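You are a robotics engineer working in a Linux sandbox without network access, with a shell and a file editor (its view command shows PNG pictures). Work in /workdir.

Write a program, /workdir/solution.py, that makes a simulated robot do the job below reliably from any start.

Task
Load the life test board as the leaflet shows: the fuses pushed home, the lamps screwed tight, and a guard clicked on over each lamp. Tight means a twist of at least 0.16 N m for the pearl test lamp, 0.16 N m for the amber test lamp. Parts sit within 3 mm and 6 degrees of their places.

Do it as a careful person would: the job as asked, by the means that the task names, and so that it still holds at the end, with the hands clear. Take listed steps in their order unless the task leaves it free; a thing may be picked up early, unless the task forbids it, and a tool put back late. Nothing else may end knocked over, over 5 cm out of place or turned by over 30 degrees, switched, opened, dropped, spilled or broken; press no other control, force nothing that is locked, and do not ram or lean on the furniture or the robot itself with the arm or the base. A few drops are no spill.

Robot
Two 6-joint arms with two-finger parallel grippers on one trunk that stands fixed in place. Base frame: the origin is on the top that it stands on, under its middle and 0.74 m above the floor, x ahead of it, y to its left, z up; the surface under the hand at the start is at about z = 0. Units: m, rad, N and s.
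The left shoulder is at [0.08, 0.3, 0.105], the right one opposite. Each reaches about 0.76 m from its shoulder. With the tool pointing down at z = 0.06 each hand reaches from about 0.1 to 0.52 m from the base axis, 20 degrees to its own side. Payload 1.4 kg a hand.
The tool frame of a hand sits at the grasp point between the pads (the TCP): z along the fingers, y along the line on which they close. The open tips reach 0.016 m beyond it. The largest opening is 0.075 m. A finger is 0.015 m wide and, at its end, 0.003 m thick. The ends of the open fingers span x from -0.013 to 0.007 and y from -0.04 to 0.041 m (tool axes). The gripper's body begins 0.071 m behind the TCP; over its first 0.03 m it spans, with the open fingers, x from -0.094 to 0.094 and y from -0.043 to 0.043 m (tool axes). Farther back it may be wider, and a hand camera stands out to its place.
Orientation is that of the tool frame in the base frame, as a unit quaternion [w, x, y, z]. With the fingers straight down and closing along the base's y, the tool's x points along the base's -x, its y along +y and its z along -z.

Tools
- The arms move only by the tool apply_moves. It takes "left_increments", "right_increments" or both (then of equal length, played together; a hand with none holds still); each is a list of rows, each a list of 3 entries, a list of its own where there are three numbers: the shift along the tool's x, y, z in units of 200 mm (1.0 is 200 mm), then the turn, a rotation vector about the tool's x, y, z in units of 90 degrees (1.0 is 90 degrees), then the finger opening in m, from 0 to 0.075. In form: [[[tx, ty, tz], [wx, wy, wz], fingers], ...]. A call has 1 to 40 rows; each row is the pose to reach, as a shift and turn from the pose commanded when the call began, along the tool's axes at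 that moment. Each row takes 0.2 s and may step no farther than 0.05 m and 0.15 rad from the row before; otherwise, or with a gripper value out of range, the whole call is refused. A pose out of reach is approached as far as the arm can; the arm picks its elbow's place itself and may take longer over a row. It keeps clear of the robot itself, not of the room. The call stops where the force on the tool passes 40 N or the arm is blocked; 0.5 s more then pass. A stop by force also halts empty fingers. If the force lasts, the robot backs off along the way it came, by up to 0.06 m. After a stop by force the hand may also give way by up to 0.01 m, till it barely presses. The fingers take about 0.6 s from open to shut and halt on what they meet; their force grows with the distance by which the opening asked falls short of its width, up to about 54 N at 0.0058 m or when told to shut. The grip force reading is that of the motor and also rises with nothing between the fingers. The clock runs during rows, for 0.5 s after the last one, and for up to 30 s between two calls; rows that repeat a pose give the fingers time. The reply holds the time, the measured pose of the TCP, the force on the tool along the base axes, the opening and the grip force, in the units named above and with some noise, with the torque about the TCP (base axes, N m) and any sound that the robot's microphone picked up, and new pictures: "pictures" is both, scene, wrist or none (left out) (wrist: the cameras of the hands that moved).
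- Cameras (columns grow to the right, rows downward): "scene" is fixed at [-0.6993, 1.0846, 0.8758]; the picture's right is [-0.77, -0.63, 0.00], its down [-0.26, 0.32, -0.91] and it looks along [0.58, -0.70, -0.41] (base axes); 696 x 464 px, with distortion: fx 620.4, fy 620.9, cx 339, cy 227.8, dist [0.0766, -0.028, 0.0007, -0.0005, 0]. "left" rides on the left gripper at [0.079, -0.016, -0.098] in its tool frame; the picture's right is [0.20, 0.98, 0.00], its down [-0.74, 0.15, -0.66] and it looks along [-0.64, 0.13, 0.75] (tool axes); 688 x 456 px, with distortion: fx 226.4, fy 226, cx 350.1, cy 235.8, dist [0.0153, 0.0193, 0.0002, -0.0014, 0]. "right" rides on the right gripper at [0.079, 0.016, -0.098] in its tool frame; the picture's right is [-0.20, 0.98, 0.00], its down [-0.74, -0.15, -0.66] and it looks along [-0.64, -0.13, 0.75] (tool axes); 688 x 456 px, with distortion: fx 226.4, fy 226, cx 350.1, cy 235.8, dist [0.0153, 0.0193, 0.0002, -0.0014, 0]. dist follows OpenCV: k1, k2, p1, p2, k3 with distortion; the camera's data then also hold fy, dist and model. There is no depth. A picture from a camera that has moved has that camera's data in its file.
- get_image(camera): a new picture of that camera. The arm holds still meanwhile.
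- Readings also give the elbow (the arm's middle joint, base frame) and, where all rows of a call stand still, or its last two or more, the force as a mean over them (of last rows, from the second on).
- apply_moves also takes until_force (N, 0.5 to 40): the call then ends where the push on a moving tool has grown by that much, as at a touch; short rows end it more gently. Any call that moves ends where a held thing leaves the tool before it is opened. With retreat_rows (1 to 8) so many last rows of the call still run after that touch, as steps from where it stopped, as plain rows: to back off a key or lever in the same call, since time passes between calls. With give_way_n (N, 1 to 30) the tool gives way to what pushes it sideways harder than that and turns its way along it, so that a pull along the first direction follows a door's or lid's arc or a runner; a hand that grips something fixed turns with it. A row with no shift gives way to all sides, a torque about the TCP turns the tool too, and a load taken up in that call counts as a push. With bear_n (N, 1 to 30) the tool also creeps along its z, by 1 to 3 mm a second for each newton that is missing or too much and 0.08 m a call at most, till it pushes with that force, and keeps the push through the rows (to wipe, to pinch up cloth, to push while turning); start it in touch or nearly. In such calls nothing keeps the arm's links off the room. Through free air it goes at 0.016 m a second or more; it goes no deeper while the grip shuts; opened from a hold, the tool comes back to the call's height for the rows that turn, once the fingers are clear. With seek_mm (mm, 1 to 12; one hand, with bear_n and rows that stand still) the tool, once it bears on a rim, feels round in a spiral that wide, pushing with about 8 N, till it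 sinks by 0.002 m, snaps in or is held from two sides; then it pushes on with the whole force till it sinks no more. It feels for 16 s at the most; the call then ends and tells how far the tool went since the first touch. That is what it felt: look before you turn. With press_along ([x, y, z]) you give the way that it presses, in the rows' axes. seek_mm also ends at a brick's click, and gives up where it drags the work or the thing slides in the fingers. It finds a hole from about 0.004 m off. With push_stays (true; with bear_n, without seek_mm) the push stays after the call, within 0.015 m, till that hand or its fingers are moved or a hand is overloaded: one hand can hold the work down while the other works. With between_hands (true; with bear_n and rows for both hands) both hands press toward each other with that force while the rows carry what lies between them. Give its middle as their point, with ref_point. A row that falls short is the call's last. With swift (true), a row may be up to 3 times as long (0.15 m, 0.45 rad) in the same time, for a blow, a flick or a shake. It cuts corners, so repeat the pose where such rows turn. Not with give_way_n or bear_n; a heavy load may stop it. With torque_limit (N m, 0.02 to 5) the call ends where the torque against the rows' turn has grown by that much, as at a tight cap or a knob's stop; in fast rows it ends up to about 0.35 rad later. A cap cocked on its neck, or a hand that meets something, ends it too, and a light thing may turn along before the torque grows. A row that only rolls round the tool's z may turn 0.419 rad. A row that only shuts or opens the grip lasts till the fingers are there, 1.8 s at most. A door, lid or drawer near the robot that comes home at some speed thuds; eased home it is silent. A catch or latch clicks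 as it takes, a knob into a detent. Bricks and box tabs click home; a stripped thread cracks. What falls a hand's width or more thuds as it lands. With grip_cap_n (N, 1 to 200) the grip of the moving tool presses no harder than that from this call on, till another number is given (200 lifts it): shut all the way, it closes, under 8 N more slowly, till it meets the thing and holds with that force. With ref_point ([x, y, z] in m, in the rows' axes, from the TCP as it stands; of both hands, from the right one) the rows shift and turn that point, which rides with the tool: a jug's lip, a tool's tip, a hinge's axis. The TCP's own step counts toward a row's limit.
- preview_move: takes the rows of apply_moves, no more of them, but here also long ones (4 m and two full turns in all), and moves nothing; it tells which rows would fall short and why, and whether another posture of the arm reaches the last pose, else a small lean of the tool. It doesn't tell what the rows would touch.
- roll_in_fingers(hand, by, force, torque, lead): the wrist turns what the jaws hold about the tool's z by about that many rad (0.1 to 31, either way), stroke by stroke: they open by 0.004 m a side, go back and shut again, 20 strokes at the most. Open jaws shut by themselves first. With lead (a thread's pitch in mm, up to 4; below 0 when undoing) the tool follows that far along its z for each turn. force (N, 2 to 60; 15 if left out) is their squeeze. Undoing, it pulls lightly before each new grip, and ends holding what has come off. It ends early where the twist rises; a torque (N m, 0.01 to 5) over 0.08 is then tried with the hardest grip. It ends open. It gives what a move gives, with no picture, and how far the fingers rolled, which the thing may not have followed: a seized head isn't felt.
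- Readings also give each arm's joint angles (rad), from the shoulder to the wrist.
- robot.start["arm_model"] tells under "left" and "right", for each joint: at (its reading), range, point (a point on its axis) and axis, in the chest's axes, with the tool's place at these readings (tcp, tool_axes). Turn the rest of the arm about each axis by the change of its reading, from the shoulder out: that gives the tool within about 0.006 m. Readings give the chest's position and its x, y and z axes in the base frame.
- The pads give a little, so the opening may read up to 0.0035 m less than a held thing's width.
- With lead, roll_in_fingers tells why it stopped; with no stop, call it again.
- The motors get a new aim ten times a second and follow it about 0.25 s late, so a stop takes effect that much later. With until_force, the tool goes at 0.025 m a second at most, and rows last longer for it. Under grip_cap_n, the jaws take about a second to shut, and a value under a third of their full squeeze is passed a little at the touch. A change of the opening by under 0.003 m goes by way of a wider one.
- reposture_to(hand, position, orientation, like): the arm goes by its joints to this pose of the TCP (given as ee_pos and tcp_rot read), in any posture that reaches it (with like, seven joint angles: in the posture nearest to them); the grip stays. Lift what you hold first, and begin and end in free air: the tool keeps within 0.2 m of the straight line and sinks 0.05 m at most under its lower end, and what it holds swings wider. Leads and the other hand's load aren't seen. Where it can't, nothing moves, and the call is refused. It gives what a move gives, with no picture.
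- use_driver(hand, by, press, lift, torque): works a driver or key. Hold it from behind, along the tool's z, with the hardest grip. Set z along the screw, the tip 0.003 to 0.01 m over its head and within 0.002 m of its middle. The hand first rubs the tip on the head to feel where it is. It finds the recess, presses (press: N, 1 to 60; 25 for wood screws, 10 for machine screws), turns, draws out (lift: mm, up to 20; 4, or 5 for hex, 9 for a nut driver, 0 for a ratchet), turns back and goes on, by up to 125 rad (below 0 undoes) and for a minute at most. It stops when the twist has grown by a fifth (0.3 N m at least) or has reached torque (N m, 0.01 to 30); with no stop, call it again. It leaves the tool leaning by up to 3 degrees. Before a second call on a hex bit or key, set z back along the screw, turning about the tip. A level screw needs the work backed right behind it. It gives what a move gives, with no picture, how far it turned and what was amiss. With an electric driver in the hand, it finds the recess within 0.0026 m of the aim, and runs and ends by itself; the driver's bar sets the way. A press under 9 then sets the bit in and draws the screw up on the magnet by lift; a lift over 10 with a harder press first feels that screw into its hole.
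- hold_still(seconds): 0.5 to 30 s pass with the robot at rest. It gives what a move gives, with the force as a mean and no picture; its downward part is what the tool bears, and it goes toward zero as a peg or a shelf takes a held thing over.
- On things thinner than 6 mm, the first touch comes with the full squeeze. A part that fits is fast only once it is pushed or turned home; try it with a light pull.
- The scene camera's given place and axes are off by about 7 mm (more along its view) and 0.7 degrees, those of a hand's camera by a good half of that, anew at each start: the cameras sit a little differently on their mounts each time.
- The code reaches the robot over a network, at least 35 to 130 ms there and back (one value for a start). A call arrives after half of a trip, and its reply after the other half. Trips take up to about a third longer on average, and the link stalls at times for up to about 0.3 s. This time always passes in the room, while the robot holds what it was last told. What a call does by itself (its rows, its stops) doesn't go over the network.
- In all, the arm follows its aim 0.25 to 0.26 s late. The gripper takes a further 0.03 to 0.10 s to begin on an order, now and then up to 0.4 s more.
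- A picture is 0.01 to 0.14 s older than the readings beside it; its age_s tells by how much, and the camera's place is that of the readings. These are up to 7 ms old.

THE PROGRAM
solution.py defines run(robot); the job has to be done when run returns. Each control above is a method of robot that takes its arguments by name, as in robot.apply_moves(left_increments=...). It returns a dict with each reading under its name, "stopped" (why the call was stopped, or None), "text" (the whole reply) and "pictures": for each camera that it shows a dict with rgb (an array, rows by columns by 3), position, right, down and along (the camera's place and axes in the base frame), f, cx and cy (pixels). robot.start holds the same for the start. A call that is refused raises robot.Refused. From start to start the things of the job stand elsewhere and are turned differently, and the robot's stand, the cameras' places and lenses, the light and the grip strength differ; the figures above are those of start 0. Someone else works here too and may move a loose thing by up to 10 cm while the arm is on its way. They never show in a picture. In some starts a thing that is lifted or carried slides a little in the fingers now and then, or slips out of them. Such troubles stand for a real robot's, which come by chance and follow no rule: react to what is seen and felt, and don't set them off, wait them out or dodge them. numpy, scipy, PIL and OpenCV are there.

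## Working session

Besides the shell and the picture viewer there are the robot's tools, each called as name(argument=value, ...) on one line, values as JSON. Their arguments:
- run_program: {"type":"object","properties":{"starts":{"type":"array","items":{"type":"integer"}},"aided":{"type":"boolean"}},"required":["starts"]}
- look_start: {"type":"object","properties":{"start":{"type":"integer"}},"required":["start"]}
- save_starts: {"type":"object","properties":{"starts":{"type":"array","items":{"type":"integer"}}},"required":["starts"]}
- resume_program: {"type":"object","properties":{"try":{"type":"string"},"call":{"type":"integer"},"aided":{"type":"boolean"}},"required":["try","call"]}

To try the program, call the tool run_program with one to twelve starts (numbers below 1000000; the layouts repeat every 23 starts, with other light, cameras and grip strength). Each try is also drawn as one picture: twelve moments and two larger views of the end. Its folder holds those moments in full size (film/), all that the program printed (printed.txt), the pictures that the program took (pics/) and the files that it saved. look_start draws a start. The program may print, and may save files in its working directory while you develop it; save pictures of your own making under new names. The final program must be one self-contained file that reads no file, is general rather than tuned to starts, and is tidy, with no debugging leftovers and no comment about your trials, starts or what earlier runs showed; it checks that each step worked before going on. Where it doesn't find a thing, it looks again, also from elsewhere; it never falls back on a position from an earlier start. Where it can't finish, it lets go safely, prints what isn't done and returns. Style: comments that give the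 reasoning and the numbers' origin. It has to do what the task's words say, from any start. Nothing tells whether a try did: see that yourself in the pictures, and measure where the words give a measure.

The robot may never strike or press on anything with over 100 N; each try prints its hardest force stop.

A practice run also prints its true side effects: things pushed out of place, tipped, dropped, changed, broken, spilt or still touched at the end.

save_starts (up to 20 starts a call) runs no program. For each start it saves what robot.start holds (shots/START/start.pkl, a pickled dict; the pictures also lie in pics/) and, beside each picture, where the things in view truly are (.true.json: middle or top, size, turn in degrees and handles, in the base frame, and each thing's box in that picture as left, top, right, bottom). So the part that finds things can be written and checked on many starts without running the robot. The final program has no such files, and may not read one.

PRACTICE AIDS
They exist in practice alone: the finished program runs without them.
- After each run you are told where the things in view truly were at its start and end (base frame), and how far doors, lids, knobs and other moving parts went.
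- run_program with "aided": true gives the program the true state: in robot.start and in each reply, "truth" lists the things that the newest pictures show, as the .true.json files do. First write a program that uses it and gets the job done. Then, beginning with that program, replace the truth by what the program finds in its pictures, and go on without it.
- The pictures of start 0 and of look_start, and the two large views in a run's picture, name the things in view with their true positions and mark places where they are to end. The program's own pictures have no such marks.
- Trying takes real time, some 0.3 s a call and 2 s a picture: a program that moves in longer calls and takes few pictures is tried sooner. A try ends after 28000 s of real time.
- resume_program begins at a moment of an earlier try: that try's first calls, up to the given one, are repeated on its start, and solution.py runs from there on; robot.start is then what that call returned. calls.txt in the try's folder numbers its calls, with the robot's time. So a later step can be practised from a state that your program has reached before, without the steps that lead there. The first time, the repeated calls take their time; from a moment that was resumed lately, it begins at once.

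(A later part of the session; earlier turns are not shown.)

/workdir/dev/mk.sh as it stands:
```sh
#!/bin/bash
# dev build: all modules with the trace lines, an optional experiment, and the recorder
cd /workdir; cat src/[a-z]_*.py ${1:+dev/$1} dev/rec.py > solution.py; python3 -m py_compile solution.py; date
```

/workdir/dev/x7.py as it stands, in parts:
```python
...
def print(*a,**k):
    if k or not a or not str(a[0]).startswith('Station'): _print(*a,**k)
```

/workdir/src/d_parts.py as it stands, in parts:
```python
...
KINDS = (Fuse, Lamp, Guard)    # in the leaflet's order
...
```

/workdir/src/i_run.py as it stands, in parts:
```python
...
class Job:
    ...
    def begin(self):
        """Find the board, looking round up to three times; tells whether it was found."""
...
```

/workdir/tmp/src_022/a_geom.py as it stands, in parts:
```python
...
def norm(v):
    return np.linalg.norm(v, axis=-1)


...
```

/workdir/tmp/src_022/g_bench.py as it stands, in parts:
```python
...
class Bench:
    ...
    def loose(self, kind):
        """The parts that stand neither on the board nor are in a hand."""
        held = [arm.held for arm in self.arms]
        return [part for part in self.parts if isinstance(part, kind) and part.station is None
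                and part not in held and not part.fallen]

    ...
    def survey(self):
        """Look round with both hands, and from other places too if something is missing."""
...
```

```bash
cd /workdir && sed -n 100,160p src/e_arm.py; cat src/f_plan.py src/h_job.py
```

```text
        return np.stack([azimuth, shoulder, elbow, pitch - shoulder - elbow,
                         np.arctan2(-T[..., 1, 2], T[..., 2, 2]), np.arctan2(-T[..., 0, 1], T[..., 0, 0])], -1)

    def rates(self, q, point=(0, 0, 0)):
        """How a point of the tool shifts, and the tool turns, with each joint."""
        T, plane = self.forward(q), turn("z", q[0]) @ turn("y", q[1:4].sum())
        points = np.vstack([self.foot, self.corners(q)[[0, 1, 2, 3, 3]]])
        axes = np.array([UP] + [plane[:3, 1]] * 3 + [plane[:3, 0], T[:3, 2]])
        return np.vstack([np.cross(axes, apply(T, point) - points).T, axes.T])

    def margin(self, q, joints=slice(6)):
        """How far (rad) the joints are from their ends, and the wrist from the base's axis (0.1 per cm)."""
        wrist_out = norm((self.corners(q)[..., 3, :] - self.foot)[..., :2])
        return np.minimum(np.minimum(q - self.low, self.high - q)[..., joints].min(-1), 10 * (wrist_out - 0.05))


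class Calibration:
    """Kalman filter for where tool and camera truly are, given the motors' readings.

    The state holds, six numbers each: the joints' zero errors, their play, the error of the arm's
    base, that of the camera's mount, and a rest that holds only nearby (flex and load).
    Poses count in the frame in which the board was first seen, hence the wide spread of the base.
    """

    ZERO, PLAY, BASE, CAMERA, LOCAL = (slice(6 * i, 6 * i + 6) for i in range(5))
    LOCAL_SPREAD = np.array([0.0006] * 3 + [0.003] * 3)

    def __init__(self, chain, hand):
        self.chain, self.hand = chain, hand
        self.x = np.zeros(30)
        self.covariance = np.diag(np.r_[0.02, 0.02, 0.03, 0.04, 0.04, 0.05, [0.004] * 6,
                                        0.015, 0.015, 0.005, 0.012, 0.012, 0.05,
                                        MOUNT_SPREAD, self.LOCAL_SPREAD] ** 2)
        self.finger_views = self.board_views = 0

    def base(self, x=None):
        return about(self.chain.foot, twist((self.x if x is None else x)[self.BASE]))

    def tool(self, q, heading=0.0, x=None):
        """heading: the way in which each joint turned last, from -1 to 1."""
        x = self.x if x is None else x
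        return self.base(x) @ self.chain.forward(q + x[self.ZERO] + x[self.PLAY] * heading) @ twist(x[self.LOCAL])

    def joints(self, tool, heading=0.0):
        x = self.x
        return self.chain.solve(inv(self.base()) @ tool @ inv(twist(x[self.LOCAL]))) - x[self.ZERO] - x[self.PLAY] * heading

    def mount(self, x=None):
        return MOUNT[self.hand] @ twist((self.x if x is None else x)[self.CAMERA])

    def forget_local(self, turned):
        """The local rest fades as the joints turn on (rad)."""
        keep = np.ones(30)
        keep[self.LOCAL] = fade = np.exp(-0.05 - turned / 0.5)
        self.x = self.x * keep
        self.covariance = self.covariance * np.outer(keep, keep)
        self.covariance[self.LOCAL, self.LOCAL] += np.diag((1 - fade ** 2) * self.LOCAL_SPREAD ** 2)

    def learn(self, place, fit_with):
        """Update from a model whose pose in the camera's frame is place(state).

# ---------------------------------------------------------------- keeping clear

# The gripper as balls (x, y, z, radius in mm, tool frame), a finger's y counted from its pad.
# Body and camera are drawn some 5 mm too large, for what is known less well away from the fingers.
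FINGER_BALLS = np.array([[4, 2, 14, 2], [-3, 2, 14, 2], [-10, 2, 7, 2], [4, 3, 0, 3], [-6, 3, 0, 3], [-16, 2, 0, 2],
                         [3, 4, -14, 4], [-12, 4, -14, 4], [-27, 3, -14, 3], [0, 7, -30, 8], [-20, 7, -30, 8],
                         [-38, 5, -30, 7], [-5, 13, -52, 15], [-30, 12, -52, 15], [-52, 10, -54, 13],
                         [-10, 12, -80, 18], [-44, 12, -80, 18], [-72, 10, -80, 16]]) / 1000
BODY_BALLS = np.array([[x, y, -90, 25] for x in (-8, -44, -76) for y in (-24, 24)]
                      + [[-44, 0, -130, 40], [-44, 0, -175, 42], [85, 0, -108, 32], [40, 0, -125, 22]]) / 1000
FAR_ENOUGH = 0.025     # more clearance than this is not looked for
LEAST_MARGIN = 0.025   # rad that a joint keeps from its end, to be led past its friction


def gripper_balls(opening):
    finger = FINGER_BALLS + [0, opening / 2, 0, 0]
    return np.vstack([finger, finger * [1, -1, 1, 1], BODY_BALLS])


def rod(a, b, radius):
    z = unit(b - a)
    x = unit(np.cross([0.01, 1, 0.02], z))
    return solid(pose(np.c_[x, np.cross(z, x), z], a), 0, norm(b - a), radius=radius)


class Space:
    """What one arm has to keep clear of, and ways through it."""

    def __init__(self, arm, solids, least_gap):
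        self.arm, self.solids, self.least_gap = arm, solids, least_gap

    def distance(self, centres, radii):
        """From a stack of balls to the nearest solid, up to FAR_ENOUGH."""
        points, radii = centres.reshape(-1, 3), np.broadcast_to(radii, centres.shape[:-1]).ravel()
        distance = np.full(len(points), FAR_ENOUGH)
        low, reach = points[:, 2] - radii, radii + FAR_ENOUGH
        for T, half, radius in self.solids:
            size = np.abs(T[:3, :3]) @ half + radius
            near = np.flatnonzero(low < T[2, 3] + size[2] + FAR_ENOUGH)
            near = near[np.abs(points[near, 1] - T[1, 3]) < size[1] + reach[near]]
            beyond = np.maximum(np.abs((points[near] - T[:3, 3]) @ T[:3, :3]) - half, 0)
            distance[near] = np.minimum(distance[near], norm(beyond) - radius - radii[near])
        return distance.reshape(centres.shape[:-1])

    def clearance(self, q, balls):
        """The least distance from balls that ride with the tool to the solids, bench and upper arm."""
        points, radii = apply(self.arm.calibration.tool(q), balls[:, :3]), balls[:, 3]
        corners = apply(self.arm.calibration.base(), self.arm.chain.corners(q))
        shoulder, upper = corners[..., :1, :], corners[..., 1:2, :] - corners[..., :1, :]
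        along = np.clip(((points - shoulder) * upper).sum(-1) / (upper ** 2).sum(-1), 0, 1)
        own = norm(points - shoulder - along[..., None] * upper) - 0.035
        gaps = np.minimum(self.distance(points, radii), np.minimum(points[..., 2], own) - radii)
        # The motor that swings the hand stands out from the wrist by 0.12 m, away from the robot.
        outward = unit(np.cross(corners[..., 3, :] - corners[..., 2, :], turn("z", q[..., 0])[..., :3, 1]))
        return np.minimum(gaps.min(-1), self.distance(corners[..., 3, :] + 0.08 * outward, 0.04))

    def cost(self, q, balls):
        """How awkward each of a stack of short paths is; infinite where it cannot be run."""
        margin = self.arm.chain.margin(q).min(-1)
        cost = np.full(margin.shape, np.inf)
        able = margin > LEAST_MARGIN
        if able.any():
            clearance = self.clearance(q[able], balls).min(-1)
            tight = (np.maximum(0.012 - clearance, 0) / 0.005) ** 2 + np.maximum(0.1 - margin[able], 0) / 0.1
            cost[able] = np.where(clearance > self.least_gap, tight, np.inf)
        return cost

    def way_out(self, tools, length=0.055):
        """Joint angles that draw the open hand back from grasps, along its fingers."""
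        return self.arm.joints_leaning(tools[..., None, :, :] @ shift(0, 0, -np.linspace(0, length, 5)))

    def access(self, tools, opening, rise):
        """The cost of each grasp: the open hand comes or goes, and the shut one rises or sinks."""
        lift = self.arm.joints(shift(0, 0, np.linspace(0, rise + 0.003, 3)) @ tools[..., None, :, :])
        cost = self.cost(lift, gripper_balls(opening - 0.012))
        for posture, extra in self.arm.shunned:
            cost[norm((lift[..., 0, :] - posture) * [0.5, 1, 1, 1, 0.5, 0.3]) < 0.15] += extra
        able = np.isfinite(cost)
        if able.any():
            cost[able] += self.cost(self.way_out(tools[able]), gripper_balls(opening))
        # A near hand is stiffer and surer, and so is a wrist near the middle of its range.
        far = norm((tools[..., :3, 3] - self.arm.foot)[..., :2])
        # The robot may balk where the gripper's body comes within 0.16 m of the shoulder.
        folded = np.maximum(0.16 - norm(apply(tools, [0.02, 0, -0.1]) - self.arm.foot - 0.1 * UP), 0)
        stretched = np.maximum(0.8 - lift[..., -1, 2], 0)     # the straighter the elbow, the worse it steers
        return (cost + (far / 0.35) ** 2 + 0.3 * lift[..., 0, 5] ** 2 + lift[..., 0, 4] ** 2
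                + folded / 0.02 + (stretched / 0.25) ** 2)

    def admits(self, tool, rise):
        """Ask the robot about a grasp; one that it will not take is barred from now on."""
        postures = np.vstack([self.arm.joints(shift(0, 0, np.array([0, rise])) @ tool), self.way_out(tool)[2::2]])
        admitted = self.arm.admits(postures)
        if not admitted:
            note("   BARRED", postures[0])  #D
            self.arm.shunned.append((postures[0], np.inf))
        return admitted

    def waypoints(self, q, anchor):
        """Postures above and beside one, each with the lowest point of the load at some height."""
        tool = self.arm.calibration.tool(q)
        low = apply(tool, anchor)
        radial = (low - self.arm.foot) * [1, 1, 0]
        out, aside = unit(radial), np.cross(UP, unit(radial))
        sideways = [0 * out, 0.04 * out, -0.04 * out, 0.05 * aside, -0.05 * aside, 0.3 * out - radial]
        heights = [z for z in (low[2] + 0.025, low[2] + 0.06, 0.12, 0.145, 0.175) if low[2] < z < 0.2] or [low[2]]
        tools = np.array([shift(x, y, z - low[2]) @ tool for x, y, _ in sideways for z in heights])
        q = self.arm.joints_leaning(tools, anchor, 45 * DEG)
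        return q[self.arm.chain.margin(q) > LEAST_MARGIN]

    def route(self, start, goal, balls):
        """Postures that lead from start to goal in straight joint moves, or None.

        A leg costs its length, and more the closer it passes things. Only the legs of the route
        that looks cheapest are examined, till that route is known throughout.
        """
        ahead = balls[(balls[:, 2] + balls[:, 3]).argmax(), :3] * [1, 0, 1]
        nodes = np.vstack([start, goal, self.waypoints(start, ahead), self.waypoints(goal, ahead)])
        lengths = norm((nodes[:, None] - nodes) * [0.35, 0.3, 0.3, 0.2, 0.2, 0.1])    # about m
        costs, known = 10 * lengths + 0.7, np.zeros(lengths.shape, bool)
        least = min(0.005, self.clearance(nodes[:2], balls).min() - 0.001)
        legs = [(0, 1)]
        while legs:
            runs = [np.linspace(nodes[i], nodes[j], int(lengths[i, j] / 0.012) + 2) for i, j in legs]
            q, cuts = np.vstack(runs), np.cumsum([len(run) for run in runs])[:-1]
            gaps = np.where(self.arm.chain.margin(q) > -0.05, self.clearance(q, balls), -1)
            for (i, j), gap in zip(legs, np.split(gaps, cuts)):
                closeness = (((FAR_ENOUGH - gap) / 0.012) ** 2).mean() * lengths[i, j] / 0.012
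                costs[i, j] = costs[j, i] = costs[i, j] + closeness if gap.min() > least else np.inf
                known[i, j] = known[j, i] = True
            total, before = dijkstra(costs, indices=0, return_predecessors=True)
            if np.isinf(total[1]):
                return None
            path = [1]
            while path[0] != 0:
                path.insert(0, before[path[0]])
            legs = [(i, j) for i, j in zip(path, path[1:]) if not known[i, j]]
            if legs and not known[0, 2]:
                legs = [(i, j) for i in (0, 1) for j in range(2, len(nodes))]
        return nodes[path[1:]]


# ---------------------------------------------------------------- who takes what

RELAY_COST = 8.0     # of setting a part down on the way, in the units of Space.access

# Where a part is to go: its pose, the lift that frees it, the station if it is one, and whether it stays.
Spot = namedtuple("Spot", "pose rise station final", defaults=(None, False))
Leg = namedtuple("Leg", "cost arm part grasp spot")


def cheapest(legs):
    return min(legs, key=lambda leg: leg.cost, default=Leg(np.inf, None, None, None, None))


def dearer(leg, extra):
    return leg._replace(cost=leg.cost + extra)


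def grasp_costs(bench, part, spot):
    """For each arm, what the part's grasps (tilts by yaws) cost with the part at the spot."""
    grasps = part.grasp(part.YAWS, part.tilts[:, None])
    openings = np.array([part.opening(grasp) for grasp in grasps[0]])
    costs = {arm: np.zeros(grasps.shape[:2]) + (part.tilts[:, None] / 0.6) ** 2 for arm in bench.arms}
    for arm, opening in product(bench.arms, set(openings)):
        alike = openings == opening
        costs[arm][:, alike] += bench.space(arm, part).access(spot.pose @ grasps[:, alike], opening, spot.rise)
    return costs


def best_leg(part, take, put, spot=None):
    """The cheapest leg to a spot, given the grasp costs at both ends."""
    legs = []
    for arm in take:
        total = take[arm] + (put[arm].min(1, keepdims=True) if part.ROUND else put[arm])
        i, j = np.unravel_index(total.argmin(), total.shape)
        legs.append(Leg(total[i, j], arm, part, part.grasp(part.YAWS[j], part.tilts[i]), spot))
    return cheapest(legs)


def seat_spot(bench, kind, station, final=True):
    return Spot(bench.seat(kind, station), kind.SEAT_RISE, station, final)


def mat_places(bench, room, rank, count):
    """Places on the bare mat with that much room round them and between them, the lowest in rank first."""
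    space, places = bench.space(bench.arms[0]), []
    for place in sorted(bench.bare_mat, key=rank):
        if (len(places) < count and all(norm(place - other) > room for other in places)
                and space.distance(place + 0.01 * UP, room) >= FAR_ENOUGH):
            places.append(place)
    return places


def resting_spots(bench, kind, station):
    """Where a part can wait: a guard on the mat, a fuse or lamp only in a free place of board or rack."""
    if kind is Guard:
        middle = (bench.arms[0].foot + bench.arms[1].foot) / 2 + [0.15, 0, 0]
        places = mat_places(bench, 0.035, lambda place: norm((place - middle) * [1, 2, 0]), 10)
        for arm in bench.arms:
            places += mat_places(bench, 0.07, lambda place: norm(place - arm.foot - [0.25, 0, 0]), 3)
        return [Spot(shift(*place), kind.FREE_RISE) for place in places]
    seats = [seat_spot(bench, kind, other, False) for other in STATIONS if other != station]
    holes = [Spot(T, kind.FREE_RISE) for owner, T in bench.vacated if owner is kind]
    taken = [part.pose[:2, 3] for part in bench.parts if all(part is not arm.held for arm in bench.arms)]
    return [spot for spot in seats + holes if all(norm(spot.pose[:2, 3] - place) > 0.02 for place in taken)]


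def lying_spots(bench, part):
    """Where a part can be laid down with room for a slanting hand: at an easy distance, any way round."""
    places = [place for arm in bench.arms
              for place in mat_places(bench, 0.08, lambda place: abs(norm(place - arm.foot) - 0.3)
                                      + 0.2 * norm(place - part.grip_point), 2)]
    return [Spot(part.lying(place + part.LYING[0] * UP, heading * DEG), FALLEN_RISE)
            for place in places for heading in range(0, 360, 45)]


def plan_transfer(bench, kind, station, parts):
    """The next leg of the cheapest way to bring one of the parts to the station.

    It counts in what the other parts will cost, so that none is left for a station out of its reach.
    """
    sample, seat = kind(kind.COLOURS[station], None), seat_spot(bench, kind, station)
    takes = [grasp_costs(bench, part, part) for part in parts]
    puts = [grasp_costs(bench, part, seat) for part in parts]
    others = [grasp_costs(bench, sample, seat_spot(bench, kind, other)) for other in STATIONS
              if kind.COLOURS[other] == sample.colour and other != station and not bench.is_done(kind, other)]
    later = np.array([[min(best_leg(sample, take, put).cost, 2.5 * RELAY_COST) for put in others] for take in takes])
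    extras = []
    for i, part in enumerate(parts):
        rest = np.delete(later, i, 0)
        extras.append(0.8 * rest[linear_sum_assignment(rest)].sum() - RELAY_COST * part.waiting)
    choices = list(zip(parts, takes, puts, extras))
    best = cheapest(dearer(best_leg(part, take, put, seat), extra) for part, take, put, extra in choices)
    if best.cost - extras[parts.index(best.part)] > RELAY_COST + 6:
        for spot in resting_spots(bench, kind, station):
            between = grasp_costs(bench, sample, spot)
            for part, take, put, extra in choices:
                onward = RELAY_COST + best_leg(part, between, put).cost
                best = cheapest([best, dearer(best_leg(part, take, between, spot), onward + extra)])
    return best


def plan_rescue(bench, part, station):
    """The next leg for a fallen part: to stand it up, or first to lay it where a hand can do that.

    The hand cannot get level with the bench. So it takes the part at a slant of up to 45 degrees,
    and stands it up at the slant that is left.
    """
    kind = type(part)
    spots = resting_spots(bench, kind, station)
    if kind is not Guard and kind.COLOURS[station] == part.colour and not bench.part_at(kind, station):
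        spots.append(seat_spot(bench, kind, station, False))
    if not part.ROUND:
        spots += [spot._replace(pose=spot.pose @ turn("z", np.pi)) for spot in spots]
    puts = [grasp_costs(bench, part, spot) for spot in spots]

    def stand_up(take):
        return cheapest(best_leg(part, take, put, spot) for put, spot in zip(puts, spots))

    take = grasp_costs(bench, part, part)
    best = stand_up(take)
    if best.cost > 3 * RELAY_COST:
        for spot in lying_spots(bench, part):
            between = grasp_costs(bench, part, spot)
            best = cheapest([best, dearer(best_leg(part, take, between, spot), stand_up(between).cost)])
    return best


def plan_strokes(bench, lamp):
    """The arm that can turn a lamp farthest with upright fingers, and the yaws of that stroke."""
    yaws = np.arange(270, -271, -7.5) * DEG      # a right-hand thread goes in clockwise
    low = lamp.upright(shift(0, 0, -lamp.THREAD) @ bench.seat(Lamp, lamp.station))
    strokes = []
    for arm in bench.arms:
        able = bench.space(arm, lamp).access(low @ lamp.grasp(yaws, 0), lamp.opening(None), lamp.THREAD) < 8
        runs = np.split(np.arange(len(yaws)), np.flatnonzero(np.diff(able)) + 1)
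        strokes += [(arm, yaws[run]) for run in runs if able[run[0]] and len(run) > 3]
    if not strokes:
        raise Mishap(f"no hand can turn the lamp at station {lamp.station + 1}")
    return max(strokes, key=lambda stroke: len(stroke[1]) - 30 * norm(low[:3, 3] - stroke[0].foot))
```

```bash
cd /workdir && cat dev/rec.py dev/ev.sh dev/stat.py; python3 -c "import pyflakes" ; python3 -c "import pycodestyle"; python3 --version
```

```text
import pickle as _pk, time as _tm, traceback as _tb
_LOG=[]; _TXT=open('trace.txt','w'); _NOTES=[]
np.set_printoptions(precision=1,suppress=True,linewidth=220)
def note(*a):
    print('[%d %.0fs]'%(len(_LOG)-1,_T[0]),*a,file=_TXT,flush=True)
def keep(name,obj,n=None):
    if name: _NOTES.append((n or len(_LOG)-1,name,obj))
    return len(_LOG)-1
_T=[0]
def truth(bench,part,T):
    tr=[t for t in _LOG[-1][2].get('truth') or [] if t['name'].endswith(part.name)]
    if not tr: return ''
    W=shift(.3,round(bench.board[1,3]*20)/20,0)@inv(bench.board)@T
    c=apply(W,[0,0,{'fuse':.018,'lamp':.044,'guard':.057}[part.name]])
    t=min(tr,key=lambda t:norm(c-t['centre']))
    return 'TRUE %s err %s tilt %d/%.1f yaw %d/%.1f'%(t['centre'],((c-t['centre'])*1e3).round(1),t['tilt'],tilt_of(W)/DEG,t['yaw']+90,yaw_of(W)/DEG)
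class _Rec:
    def __init__(s,r): s._r=r; s.start=r.start; s.Refused=r.Refused; _LOG.append(('start',{},_small(r.start)))
    def __getattr__(s,n):
        def f(**kw):
            r=getattr(s._r,n)(**kw); _LOG.append((n,kw,_small(r))); _T[0]=r.get('time_s',_T[0])
            ex={k:v for k,v in r.items() if not k.startswith(('left_','right_','chest','left joints allow','right joints allow')) and k not in('text','time_s','pictures','truth','taken') and v is not None}
            if ex: note('   <%s>'%n,ex)
            return r
        return f
def _small(r):
    r=dict(r)
    if r.get('pictures'): r['pictures']={c:{**p,'rgb':cv2.imencode('.png',np.asarray(p['rgb'],np.uint8))[1]} for c,p in r['pictures'].items()}
    return r
_run=run
def run(robot):
    try: _run(_Rec(robot))
    except Exception: note(_tb.format_exc()); print(_tb.format_exc()[-600:])
    finally: _pk.dump((_LOG,_NOTES),open('log2.pkl','wb'))
#!/bin/bash
# events of runs
for d in "$@"; do echo "== $d"; grep -h "MISHAP\|DROP\|BARRED\|GONE\|Traceback\|Error\|<.*>\|NOTE" $d/trace.txt | grep -v "{'heard': 'snap'}\|{'heard': 'click'}\|torque grew\|<preview_move>" | cut -c1-${W:-150} | awk '{k=$0; sub(/^\[[^]]*\]/,"",k); if(k==p){c++} else {if(c)print "   x"c+1; c=0; print}; p=k} END{if(c)print "   x"c+1}' | head -${N:-14}; done
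import glob,re,sys
for f in sorted(glob.glob('/workdir/runs/%s/trace.txt'%sys.argv[1])):
    out=[]; turn=0; n=0; tw=None
    for l in open(f):
        w=l.split()
        if 'PLAN' in l:
            if tw: out.append('(%d:%.1f/%s)'%(n,turn,tw)); tw=None; turn=n=0
            out.append(' '+('F' if 'fuse' in l else 'L' if 'lamp' in l else 'G')+w[3]+w[4][0])
        elif 'lowered' in l: out.append('v')
        elif 'pressed' in l: out.append('p' if w[-1]=='0' else '!')
        elif 'pulled' in l: out.append('^')
        elif 'MISHAP' in l: out.append('M')
        elif 'stroke' in l: turn+=float(w[3]); n+=1
        elif ' twist' in l: tw=w[-1]
    print(f.split('/')[-2][9:]+':'+''.join(out).replace('v!',''))
Python 3.13.15Traceback (most recent call last):
  File "<string>", line 1, in <module>
    import pyflakes
ModuleNotFoundError: No module named 'pyflakes'
Traceback (most recent call last):
  File "<string>", line 1, in <module>
    import pycodestyle
ModuleNotFoundError: No module named 'pycodestyle'
```

```bash
cd /workdir && cat > dev/x8.py <<'E'

def run(robot):
    job=Job(robot); b=job.bench; rng=np.random.default_rng(int(robot.start['pictures']['scene']['f']*100))
    job.begin(); gone=[]
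    for kind,n in zip(KINDS,(1,1,4)):
        ps=b.loose(kind)
        for i in rng.permutation(len(ps))[:n]: gone.append(ps[i]); b.parts.remove(ps[i])
    b.survey(); out=[]
    for p in gone:
        c=[q for q in b.parts if q.colour==p.colour and norm(q.grip_point-p.grip_point)<.02]
        out.append('%s:%s'%(p.name,'%.1f%s'%(norm(c[0].grip_point-p.grip_point)*1e3,'F'*int(c[0].fallen)) if c else 'MISSING'))
    print(*out,len(b.parts))
E
dev/mk.sh x8.py
```

```text
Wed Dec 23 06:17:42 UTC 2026
```

run_program(starts=[25,26,30,31,35,36,37,6], aided=true)

```text
start 25: the program ran to its end; ended at 212 s after 89 calls; force stops 0; side effects: none; picture: runs/024_start25/film.png
truly, at the start (base frame, m): red fuse middle [0.189, 0.377, 0.023], turned -89.0 degrees; blue fuse middle [0.191, 0.281, 0.023], turned -89.0 degrees; red fuse middle [0.19, 0.329, 0.023], turned -89.0 degrees; red fuse middle [0.191, 0.233, 0.023], turned -89.0 degrees; blue fuse middle [0.188, 0.425, 0.023], turned -89.0 degrees; pearl test lamp middle [0.351, -0.083, 0.049], turned -84.0 degrees; amber test lamp middle [0.269, -0.016, 0.049], turned -84.0 degrees; pearl test lamp middle [0.422, -0.037, 0.049], turned -84.0 degrees; amber test lamp middle [0.343, -0.007, 0.049], turned -84.0 degrees; wire guard middle [0.098, 0.671, 0.057], turned -78.0 degrees; wire guard middle [0.144, 0.557, 0.057], turned -73.0 degrees; wire guard middle [0.252, 0.687, 0.057], turned -125.0 degrees; wire guard middle [0.227, 0.582, 0.057], turned -89.0 degrees; wire guard middle [0.421, 0.56, 0.057], turned -128.0 degrees; leaflet middle [0.582, 0.377, 0.133], turned -92.0 degrees; fuse holding strip middle [0.19, 0.329, 0.009], turned -89.0 degrees
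truly, at the end (base frame, m): red fuse middle [0.189, 0.377, 0.023], turned -89.0 degrees; blue fuse middle [0.191, 0.281, 0.023], turned -89.0 degrees; red fuse middle [0.19, 0.329, 0.023], turned -89.0 degrees; red fuse middle [0.191, 0.233, 0.023], turned -89.0 degrees; blue fuse middle [0.188, 0.425, 0.023], turned -89.0 degrees; pearl test lamp middle [0.351, -0.083, 0.049], turned -84.0 degrees; amber test lamp middle [0.269, -0.016, 0.049], turned -84.0 degrees; pearl test lamp middle [0.422, -0.037, 0.049], turned -84.0 degrees; amber test lamp middle [0.343, -0.007, 0.049], turned -84.0 degrees; wire guard middle [0.098, 0.671, 0.057], turned -78.0 degrees; wire guard middle [0.144, 0.557, 0.057], turned -73.0 degrees; wire guard middle [0.252, 0.687, 0.057], turned -125.0 degrees; wire guard middle [0.227, 0.582, 0.057], turned -89.0 degrees; wire guard middle [0.421, 0.56, 0.057], turned -128.0 degrees; leaflet middle [0.582, 0.377, 0.133], turned -92.0 degrees; fuse holding strip middle [0.19, 0.329, 0.009], turned -89.0 degrees
fuse:1.0 lamp:2.9 guard:2.2 guard:2.7 guard:0.7 guard:1.2 15

start 26: the program ran to its end; ended at 202 s after 86 calls; force stops 0; side effects: none; picture: runs/024_start26/film.png
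truly, at the start (base frame, m): red fuse middle [0.15, -0.074, 0.023], turned -74.0 degrees; blue fuse middle [0.176, -0.166, 0.023], turned -74.0 degrees; red fuse middle [0.163, -0.12, 0.023], turned -74.0 degrees; red fuse middle [0.189, -0.213, 0.023], turned -74.0 degrees; blue fuse middle [0.137, -0.028, 0.023], turned -74.0 degrees; pearl test lamp middle [0.395, -0.582, 0.049], turned -56.0 degrees; amber test lamp middle [0.29, -0.562, 0.049], turned -56.0 degrees; pearl test lamp middle [0.435, -0.508, 0.049], turned -56.0 degrees; pearl test lamp middle [0.333, -0.624, 0.049], turned -56.0 degrees; amber test lamp middle [0.352, -0.519, 0.049], turned -56.0 degrees; wire guard middle [0.115, 0.094, 0.057], turned -82.0 degrees; wire guard middle [0.225, 0.055, 0.057], turned -89.0 degrees; wire guard middle [0.227, 0.202, 0.057], turned -65.0 degrees; wire guard middle [0.428, 0.018, 0.057], turned -94.0 degrees; wire guard middle [0.417, 0.108, 0.057], turned -81.0 degrees; small parts crate middle [0.62, 0.28, 0.045], turned -91.0 degrees
truly, at the end (base frame, m): red fuse middle [0.15, -0.074, 0.023], turned -74.0 degrees; blue fuse middle [0.176, -0.166, 0.023], turned -74.0 degrees; red fuse middle [0.163, -0.12, 0.023], turned -74.0 degrees; red fuse middle [0.189, -0.213, 0.023], turned -74.0 degrees; blue fuse middle [0.137, -0.028, 0.023], turned -74.0 degrees; pearl test lamp middle [0.395, -0.582, 0.049], turned -56.0 degrees; amber test lamp middle [0.29, -0.562, 0.049], turned -56.0 degrees; pearl test lamp middle [0.333, -0.624, 0.049], turned -56.0 degrees; amber test lamp middle [0.352, -0.519, 0.049], turned -56.0 degrees; wire guard middle [0.115, 0.094, 0.057], turned -82.0 degrees; wire guard middle [0.225, 0.055, 0.057], turned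 -89.0 degrees; wire guard middle [0.227, 0.202, 0.057], turned -65.0 degrees; wire guard middle [0.428, 0.018, 0.057], turned -94.0 degrees; wire guard middle [0.417, 0.108, 0.057], turned -81.0 degrees; lamp holding block middle [0.373, -0.551, 0.012], turned -56.0 degrees; leaflet middle [0.602, -0.153, 0.133], turned -91.0 degrees
fuse:0.1 lamp:3.7F guard:1.2 guard:1.9 guard:1.4 guard:3.0 15

start 30: the program ran to its end; ended at 368 s after 129 calls; force stops 0; side effects: none; picture: runs/024_start30/film.png
truly, at the start (base frame, m): red fuse middle [0.154, 0.121, 0.023], turned -109.0 degrees; blue fuse middle [0.123, 0.03, 0.023], turned -109.0 degrees; red fuse middle [0.138, 0.076, 0.023], turned -109.0 degrees; red fuse middle [0.107, -0.015, 0.023], turned -109.0 degrees; blue fuse middle [0.17, 0.167, 0.023], turned -109.0 degrees; pearl test lamp middle [0.441, -0.265, 0.049], turned -71.0 degrees; amber test lamp middle [0.345, -0.219, 0.049], turned -71.0 degrees; pearl test lamp middle [0.499, -0.205, 0.049], turned -71.0 degrees; pearl test lamp middle [0.371, -0.29, 0.049], turned -71.0 degrees; amber test lamp middle [0.416, -0.194, 0.049], turned -71.0 degrees; wire guard middle [0.138, 0.472, 0.057], turned -62.0 degrees; wire guard middle [0.189, 0.305, 0.057], turned -103.0 degrees; wire guard middle [0.244, 0.479, 0.057], turned -84.0 degrees; wire guard middle [0.272, 0.36, 0.057], turned -95.0 degrees; wire guard middle [0.361, 0.438, 0.057], turned -83.0 degrees; lamp holding block middle [0.429, -0.23, 0.012], turned -71.0 degrees
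truly, at the end (base frame, m): red fuse middle [0.154, 0.121, 0.023], turned -109.0 degrees; blue fuse middle [0.123, 0.03, 0.023], turned -109.0 degrees; red fuse middle [0.138, 0.076, 0.023], turned -109.0 degrees; red fuse middle [0.107, -0.015, 0.023], turned -109.0 degrees; blue fuse middle [0.17, 0.167, 0.023], turned -109.0 degrees; pearl test lamp middle [0.441, -0.265, 0.049], turned -71.0 degrees; amber test lamp middle [0.345, -0.219, 0.049], turned -71.0 degrees; pearl test lamp middle [0.499, -0.205, 0.049], turned -71.0 degrees; pearl test lamp middle [0.371, -0.29, 0.049], turned -71.0 degrees; amber test lamp middle [0.416, -0.194, 0.049], turned -71.0 degrees; wire guard middle [0.138, 0.472, 0.057], turned -62.0 degrees; wire guard middle [0.189, 0.305, 0.057], turned -103.0 degrees; wire guard middle [0.244, 0.479, 0.057], turned -84.0 degrees; wire guard middle [0.272, 0.36, 0.057], turned -95.0 degrees; wire guard middle [0.361, 0.438, 0.057], turned -83.0 degrees; lamp holding block middle [0.429, -0.23, 0.012], turned -71.0 degrees
fuse:0.4 lamp:1.9F guard:1.0 guard:0.4 guard:MISSING guard:0.3 14

start 31: the program ran to its end; ended at 198 s after 86 calls; force stops 0; side effects: none; picture: runs/024_start31/film.png
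truly, at the start (base frame, m): red fuse middle [0.18, -0.064, 0.023], turned -91.0 degrees; blue fuse middle [0.178, -0.16, 0.023], turned -91.0 degrees; red fuse middle [0.179, -0.112, 0.023], turned -91.0 degrees; red fuse middle [0.177, -0.208, 0.023], turned -91.0 degrees; blue fuse middle [0.181, -0.016, 0.023], turned -91.0 degrees; pearl test lamp middle [0.319, -0.555, 0.049], turned -90.0 degrees; amber test lamp middle [0.243, -0.479, 0.049], turned -90.0 degrees; pearl test lamp middle [0.394, -0.516, 0.049], turned -90.0 degrees; pearl test lamp middle [0.244, -0.555, 0.049], turned -90.0 degrees; amber test lamp middle [0.318, -0.479, 0.049], turned -90.0 degrees; wire guard middle [0.106, 0.158, 0.057], turned -74.0 degrees; wire guard middle [0.14, 0.069, 0.057], turned -83.0 degrees; wire guard middle [0.271, 0.161, 0.057], turned -54.0 degrees; wire guard middle [0.309, 0.064, 0.057], turned -92.0 degrees; wire guard middle [0.444, 0.134, 0.057], turned -122.0 degrees; lamp holding block middle [0.319, -0.517, 0.012], turned -90.0 degrees
truly, at the end (base frame, m): red fuse middle [0.18, -0.064, 0.023], turned -91.0 degrees; blue fuse middle [0.178, -0.16, 0.023], turned -91.0 degrees; red fuse middle [0.179, -0.112, 0.023], turned -91.0 degrees; red fuse middle [0.177, -0.208, 0.023], turned -91.0 degrees; blue fuse middle [0.181, -0.016, 0.023], turned -91.0 degrees; pearl test lamp middle [0.319, -0.555, 0.049], turned -90.0 degrees; amber test lamp middle [0.243, -0.479, 0.049], turned -90.0 degrees; pearl test lamp middle [0.394, -0.516, 0.049], turned -90.0 degrees; pearl test lamp middle [0.244, -0.555, 0.049], turned -90.0 degrees; amber test lamp middle [0.318, -0.479, 0.049], turned -90.0 degrees; wire guard middle [0.106, 0.158,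 0.057], turned -74.0 degrees; wire guard middle [0.14, 0.069, 0.057], turned -83.0 degrees; wire guard middle [0.271, 0.161, 0.057], turned -54.0 degrees; wire guard middle [0.309, 0.064, 0.057], turned -92.0 degrees; wire guard middle [0.444, 0.134, 0.057], turned -122.0 degrees; lamp holding block middle [0.319, -0.517, 0.012], turned -90.0 degrees
fuse:0.6 lamp:1.7F guard:2.4 guard:1.5 guard:3.6 guard:1.8 15

start 35: the program ran to its end; ended at 199 s after 86 calls; force stops 0; side effects: none; picture: runs/024_start35/film.png
truly, at the start (base frame, m): red fuse middle [0.17, -0.059, 0.023], turned -80.0 degrees; blue fuse middle [0.187, -0.153, 0.023], turned -80.0 degrees; red fuse middle [0.179, -0.106, 0.023], turned -80.0 degrees; red fuse middle [0.196, -0.2, 0.023], turned -80.0 degrees; blue fuse middle [0.162, -0.011, 0.023], turned -80.0 degrees; pearl test lamp middle [0.248, -0.559, 0.049], turned -114.0 degrees; amber test lamp middle [0.211, -0.459, 0.049], turned -114.0 degrees; pearl test lamp middle [0.332, -0.555, 0.049], turned -114.0 degrees; pearl test lamp middle [0.18, -0.529, 0.049], turned -114.0 degrees; amber test lamp middle [0.279, -0.49, 0.049], turned -114.0 degrees; wire guard middle [0.133, 0.086, 0.057], turned -85.0 degrees; wire guard middle [0.22, 0.1, 0.057], turned -87.0 degrees; wire guard middle [0.293, 0.191, 0.057], turned -99.0 degrees; wire guard middle [0.3, 0.089, 0.057], turned -87.0 degrees; wire guard middle [0.381, 0.095, 0.057], turned -81.0 degrees; small parts crate middle [0.62, 0.28, 0.045], turned -91.0 degrees
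truly, at the end (base frame, m): red fuse middle [0.196, -0.2, 0.023], turned -80.0 degrees; pearl test lamp middle [0.248, -0.559, 0.049], turned -114.0 degrees; amber test lamp middle [0.211, -0.459, 0.049], turned -114.0 degrees; pearl test lamp middle [0.332, -0.555, 0.049], turned -114.0 degrees; pearl test lamp middle [0.18, -0.529, 0.049], turned -114.0 degrees; amber test lamp middle [0.279, -0.49, 0.049], turned -114.0 degrees; wire guard middle [0.133, 0.086, 0.057], turned -85.0 degrees; wire guard middle [0.22, 0.1, 0.057], turned -87.0 degrees; wire guard middle [0.293, 0.191, 0.057], turned -99.0 degrees; wire guard middle [0.3, 0.089, 0.057], turned -87.0 degrees; wire guard middle [0.381, 0.095, 0.057], turned -81.0 degrees; lamp holding block middle [0.264, -0.525, 0.012], turned -114.0 degrees; fuse holding strip middle [0.179, -0.106, 0.009], turned -80.0 degrees; leaflet middle [0.555, -0.075, 0.133], turned -89.0 degrees; small parts crate middle [0.62, 0.28, 0.045], turned -91.0 degrees
fuse:0.9 lamp:2.6F guard:1.5 guard:2.7 guard:1.8 guard:1.1 15

start 36: the program ran to its end; ended at 206 s after 89 calls; force stops 0; side effects: none; picture: runs/024_start36/film.png
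truly, at the start (base frame, m): red fuse middle [0.154, 0.073, 0.023], turned -89.0 degrees; blue fuse middle [0.156, -0.023, 0.023], turned -89.0 degrees; red fuse middle [0.155, 0.025, 0.023], turned -89.0 degrees; red fuse middle [0.157, -0.071, 0.023], turned -89.0 degrees; blue fuse middle [0.153, 0.121, 0.023], turned -89.0 degrees; pearl test lamp middle [0.382, -0.289, 0.049], turned -94.0 degrees; amber test lamp middle [0.313, -0.21, 0.049], turned -92.0 degrees; pearl test lamp middle [0.461, -0.253, 0.049], turned -92.0 degrees; pearl test lamp middle [0.31, -0.286, 0.049], turned -92.0 degrees; amber test lamp middle [0.388, -0.213, 0.049], turned -92.0 degrees; wire guard middle [0.133, 0.424, 0.057], turned -90.0 degrees; wire guard middle [0.161, 0.283, 0.057], turned -108.0 degrees; wire guard middle [0.259, 0.491, 0.057], turned -99.0 degrees; wire guard middle [0.225, 0.39, 0.057], turned -90.0 degrees; wire guard middle [0.39, 0.415, 0.057], turned -76.0 degrees; lamp holding block middle [0.386, -0.251, 0.012], turned -92.0 degrees
truly, at the end (base frame, m): red fuse middle [0.154, 0.073, 0.023], turned -89.0 degrees; blue fuse middle [0.156, -0.023, 0.023], turned -89.0 degrees; red fuse middle [0.155, 0.025, 0.023], turned -89.0 degrees; red fuse middle [0.157, -0.071, 0.023], turned -89.0 degrees; blue fuse middle [0.153, 0.121, 0.023], turned -89.0 degrees; pearl test lamp middle [0.382, -0.289, 0.049], turned -94.0 degrees; amber test lamp middle [0.313, -0.21, 0.049], turned -92.0 degrees; pearl test lamp middle [0.461, -0.253, 0.049], turned -92.0 degrees; pearl test lamp middle [0.31, -0.286, 0.049], turned -92.0 degrees; amber test lamp middle [0.388, -0.213, 0.049], turned -92.0 degrees; wire guard middle [0.133, 0.424, 0.057],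 turned -90.0 degrees; wire guard middle [0.161, 0.283, 0.057], turned -108.0 degrees; wire guard middle [0.259, 0.491, 0.057], turned -99.0 degrees; wire guard middle [0.225, 0.39, 0.057], turned -90.0 degrees; wire guard middle [0.39, 0.415, 0.057], turned -76.0 degrees; leaflet middle [0.565, 0.21, 0.133], turned -84.0 degrees
fuse:1.5 lamp:6.4 guard:2.5 guard:0.9 guard:3.2 guard:2.5 15

start 37: the program ran to its end; ended at 210 s after 89 calls; force stops 0; side effects: none; picture: runs/024_start37/film.png
truly, at the start (base frame, m): blue fuse middle [0.182, -0.024, 0.023], turned -82.0 degrees; red fuse middle [0.175, 0.024, 0.023], turned -82.0 degrees; red fuse middle [0.188, -0.071, 0.023], turned -82.0 degrees; pearl test lamp middle [0.292, -0.262, 0.049], turned -77.0 degrees; amber test lamp middle [0.202, -0.205, 0.049], turned -77.0 degrees; pearl test lamp middle [0.356, -0.208, 0.049], turned -77.0 degrees; pearl test lamp middle [0.219, -0.279, 0.049], turned -77.0 degrees; amber test lamp middle [0.275, -0.188, 0.049], turned -77.0 degrees; wire guard middle [0.157, 0.49, 0.057], turned -67.0 degrees; wire guard middle [0.196, 0.394, 0.057], turned -53.0 degrees; wire guard middle [0.325, 0.504, 0.057], turned -110.0 degrees; wire guard middle [0.304, 0.374, 0.057], turned -84.0 degrees; wire guard middle [0.387, 0.416, 0.057], turned -96.0 degrees; leaflet middle [0.54, 0.212, 0.133], turned -88.0 degrees; lamp holding block middle [0.283, -0.225, 0.012], turned -77.0 degrees; fuse holding strip middle [0.175, 0.024, 0.009], turned -82.0 degrees
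truly, at the end (base frame, m): blue fuse middle [0.182, -0.024, 0.023], turned -82.0 degrees; red fuse middle [0.175, 0.024, 0.023], turned -82.0 degrees; red fuse middle [0.188, -0.071, 0.023], turned -82.0 degrees; pearl test lamp middle [0.292, -0.262, 0.049], turned -77.0 degrees; amber test lamp middle [0.202, -0.205, 0.049], turned -77.0 degrees; pearl test lamp middle [0.356, -0.208, 0.049], turned -77.0 degrees; pearl test lamp middle [0.219, -0.279, 0.049], turned -77.0 degrees; wire guard middle [0.157, 0.49, 0.057], turned -67.0 degrees; wire guard middle [0.196, 0.394, 0.057], turned -53.0 degrees; wire guard middle [0.325, 0.504, 0.057], turned -110.0 degrees; wire guard middle [0.304, 0.374, 0.057], turned -84.0 degrees; wire guard middle [0.387, 0.416, 0.057], turned -96.0 degrees; leaflet middle [0.54, 0.212, 0.133], turned -88.0 degrees; lamp holding block middle [0.283, -0.225, 0.012], turned -77.0 degrees; small parts crate middle [0.62, 0.58, 0.045], turned -91.0 degrees; fuse holding strip middle [0.175, 0.024, 0.009], turned -82.0 degrees
fuse:0.4 lamp:8.4F guard:0.6 guard:4.4 guard:2.1 guard:0.6 15

start 6: the program ran to its end; ended at 211 s after 89 calls; force stops 0; side effects: none; picture: runs/024_start6/film.png
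truly, at the start (base frame, m): red fuse middle [0.166, 0.115, 0.023], turned -91.0 degrees; blue fuse middle [0.164, 0.019, 0.023], turned -91.0 degrees; red fuse middle [0.165, 0.067, 0.023], turned -91.0 degrees; red fuse middle [0.163, -0.029, 0.023], turned -91.0 degrees; blue fuse middle [0.167, 0.163, 0.023], turned -91.0 degrees; pearl test lamp middle [0.268, -0.243, 0.049], turned -76.0 degrees; amber test lamp middle [0.177, -0.187, 0.049], turned -76.0 degrees; pearl test lamp middle [0.332, -0.188, 0.049], turned -76.0 degrees; amber test lamp middle [0.25, -0.169, 0.049], turned -76.0 degrees; wire guard middle [0.111, 0.441, 0.057], turned -65.0 degrees; wire guard middle [0.175, 0.334, 0.057], turned -78.0 degrees; wire guard middle [0.281, 0.532, 0.057], turned -68.0 degrees; wire guard middle [0.295, 0.42, 0.057], turned -111.0 degrees; wire guard middle [0.433, 0.491, 0.057], turned -108.0 degrees; lamp holding block middle [0.259, -0.206, 0.012], turned -76.0 degrees; leaflet middle [0.489, 0.21, 0.133], turned -89.0 degrees
truly, at the end (base frame, m): red fuse middle [0.166, 0.115, 0.023], turned -91.0 degrees; blue fuse middle [0.164, 0.019, 0.023], turned -91.0 degrees; red fuse middle [0.165, 0.067, 0.023], turned -91.0 degrees; red fuse middle [0.163, -0.029, 0.023], turned -91.0 degrees; blue fuse middle [0.167, 0.163, 0.023], turned -91.0 degrees; pearl test lamp middle [0.268, -0.243, 0.049], turned -76.0 degrees; amber test lamp middle [0.177, -0.187, 0.049], turned -76.0 degrees; amber test lamp middle [0.25, -0.169, 0.049], turned -76.0 degrees; wire guard middle [0.111, 0.441, 0.057], turned -65.0 degrees; wire guard middle [0.175, 0.334, 0.057], turned -78.0 degrees; wire guard middle [0.281, 0.532, 0.057], turned -68.0 degrees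; wire guard middle [0.295, 0.42, 0.057], turned -111.0 degrees; wire guard middle [0.433, 0.491, 0.057], turned -108.0 degrees; leaflet middle [0.489, 0.21, 0.133], turned -89.0 degrees; fuse holding strip middle [0.165, 0.067, 0.009], turned -91.0 degrees; lamp holding block middle [0.259, -0.206, 0.012], turned -76.0 degrees
fuse:0.7 lamp:1.1F guard:1.6 guard:3.6 guard:1.6 guard:0.6 15
```

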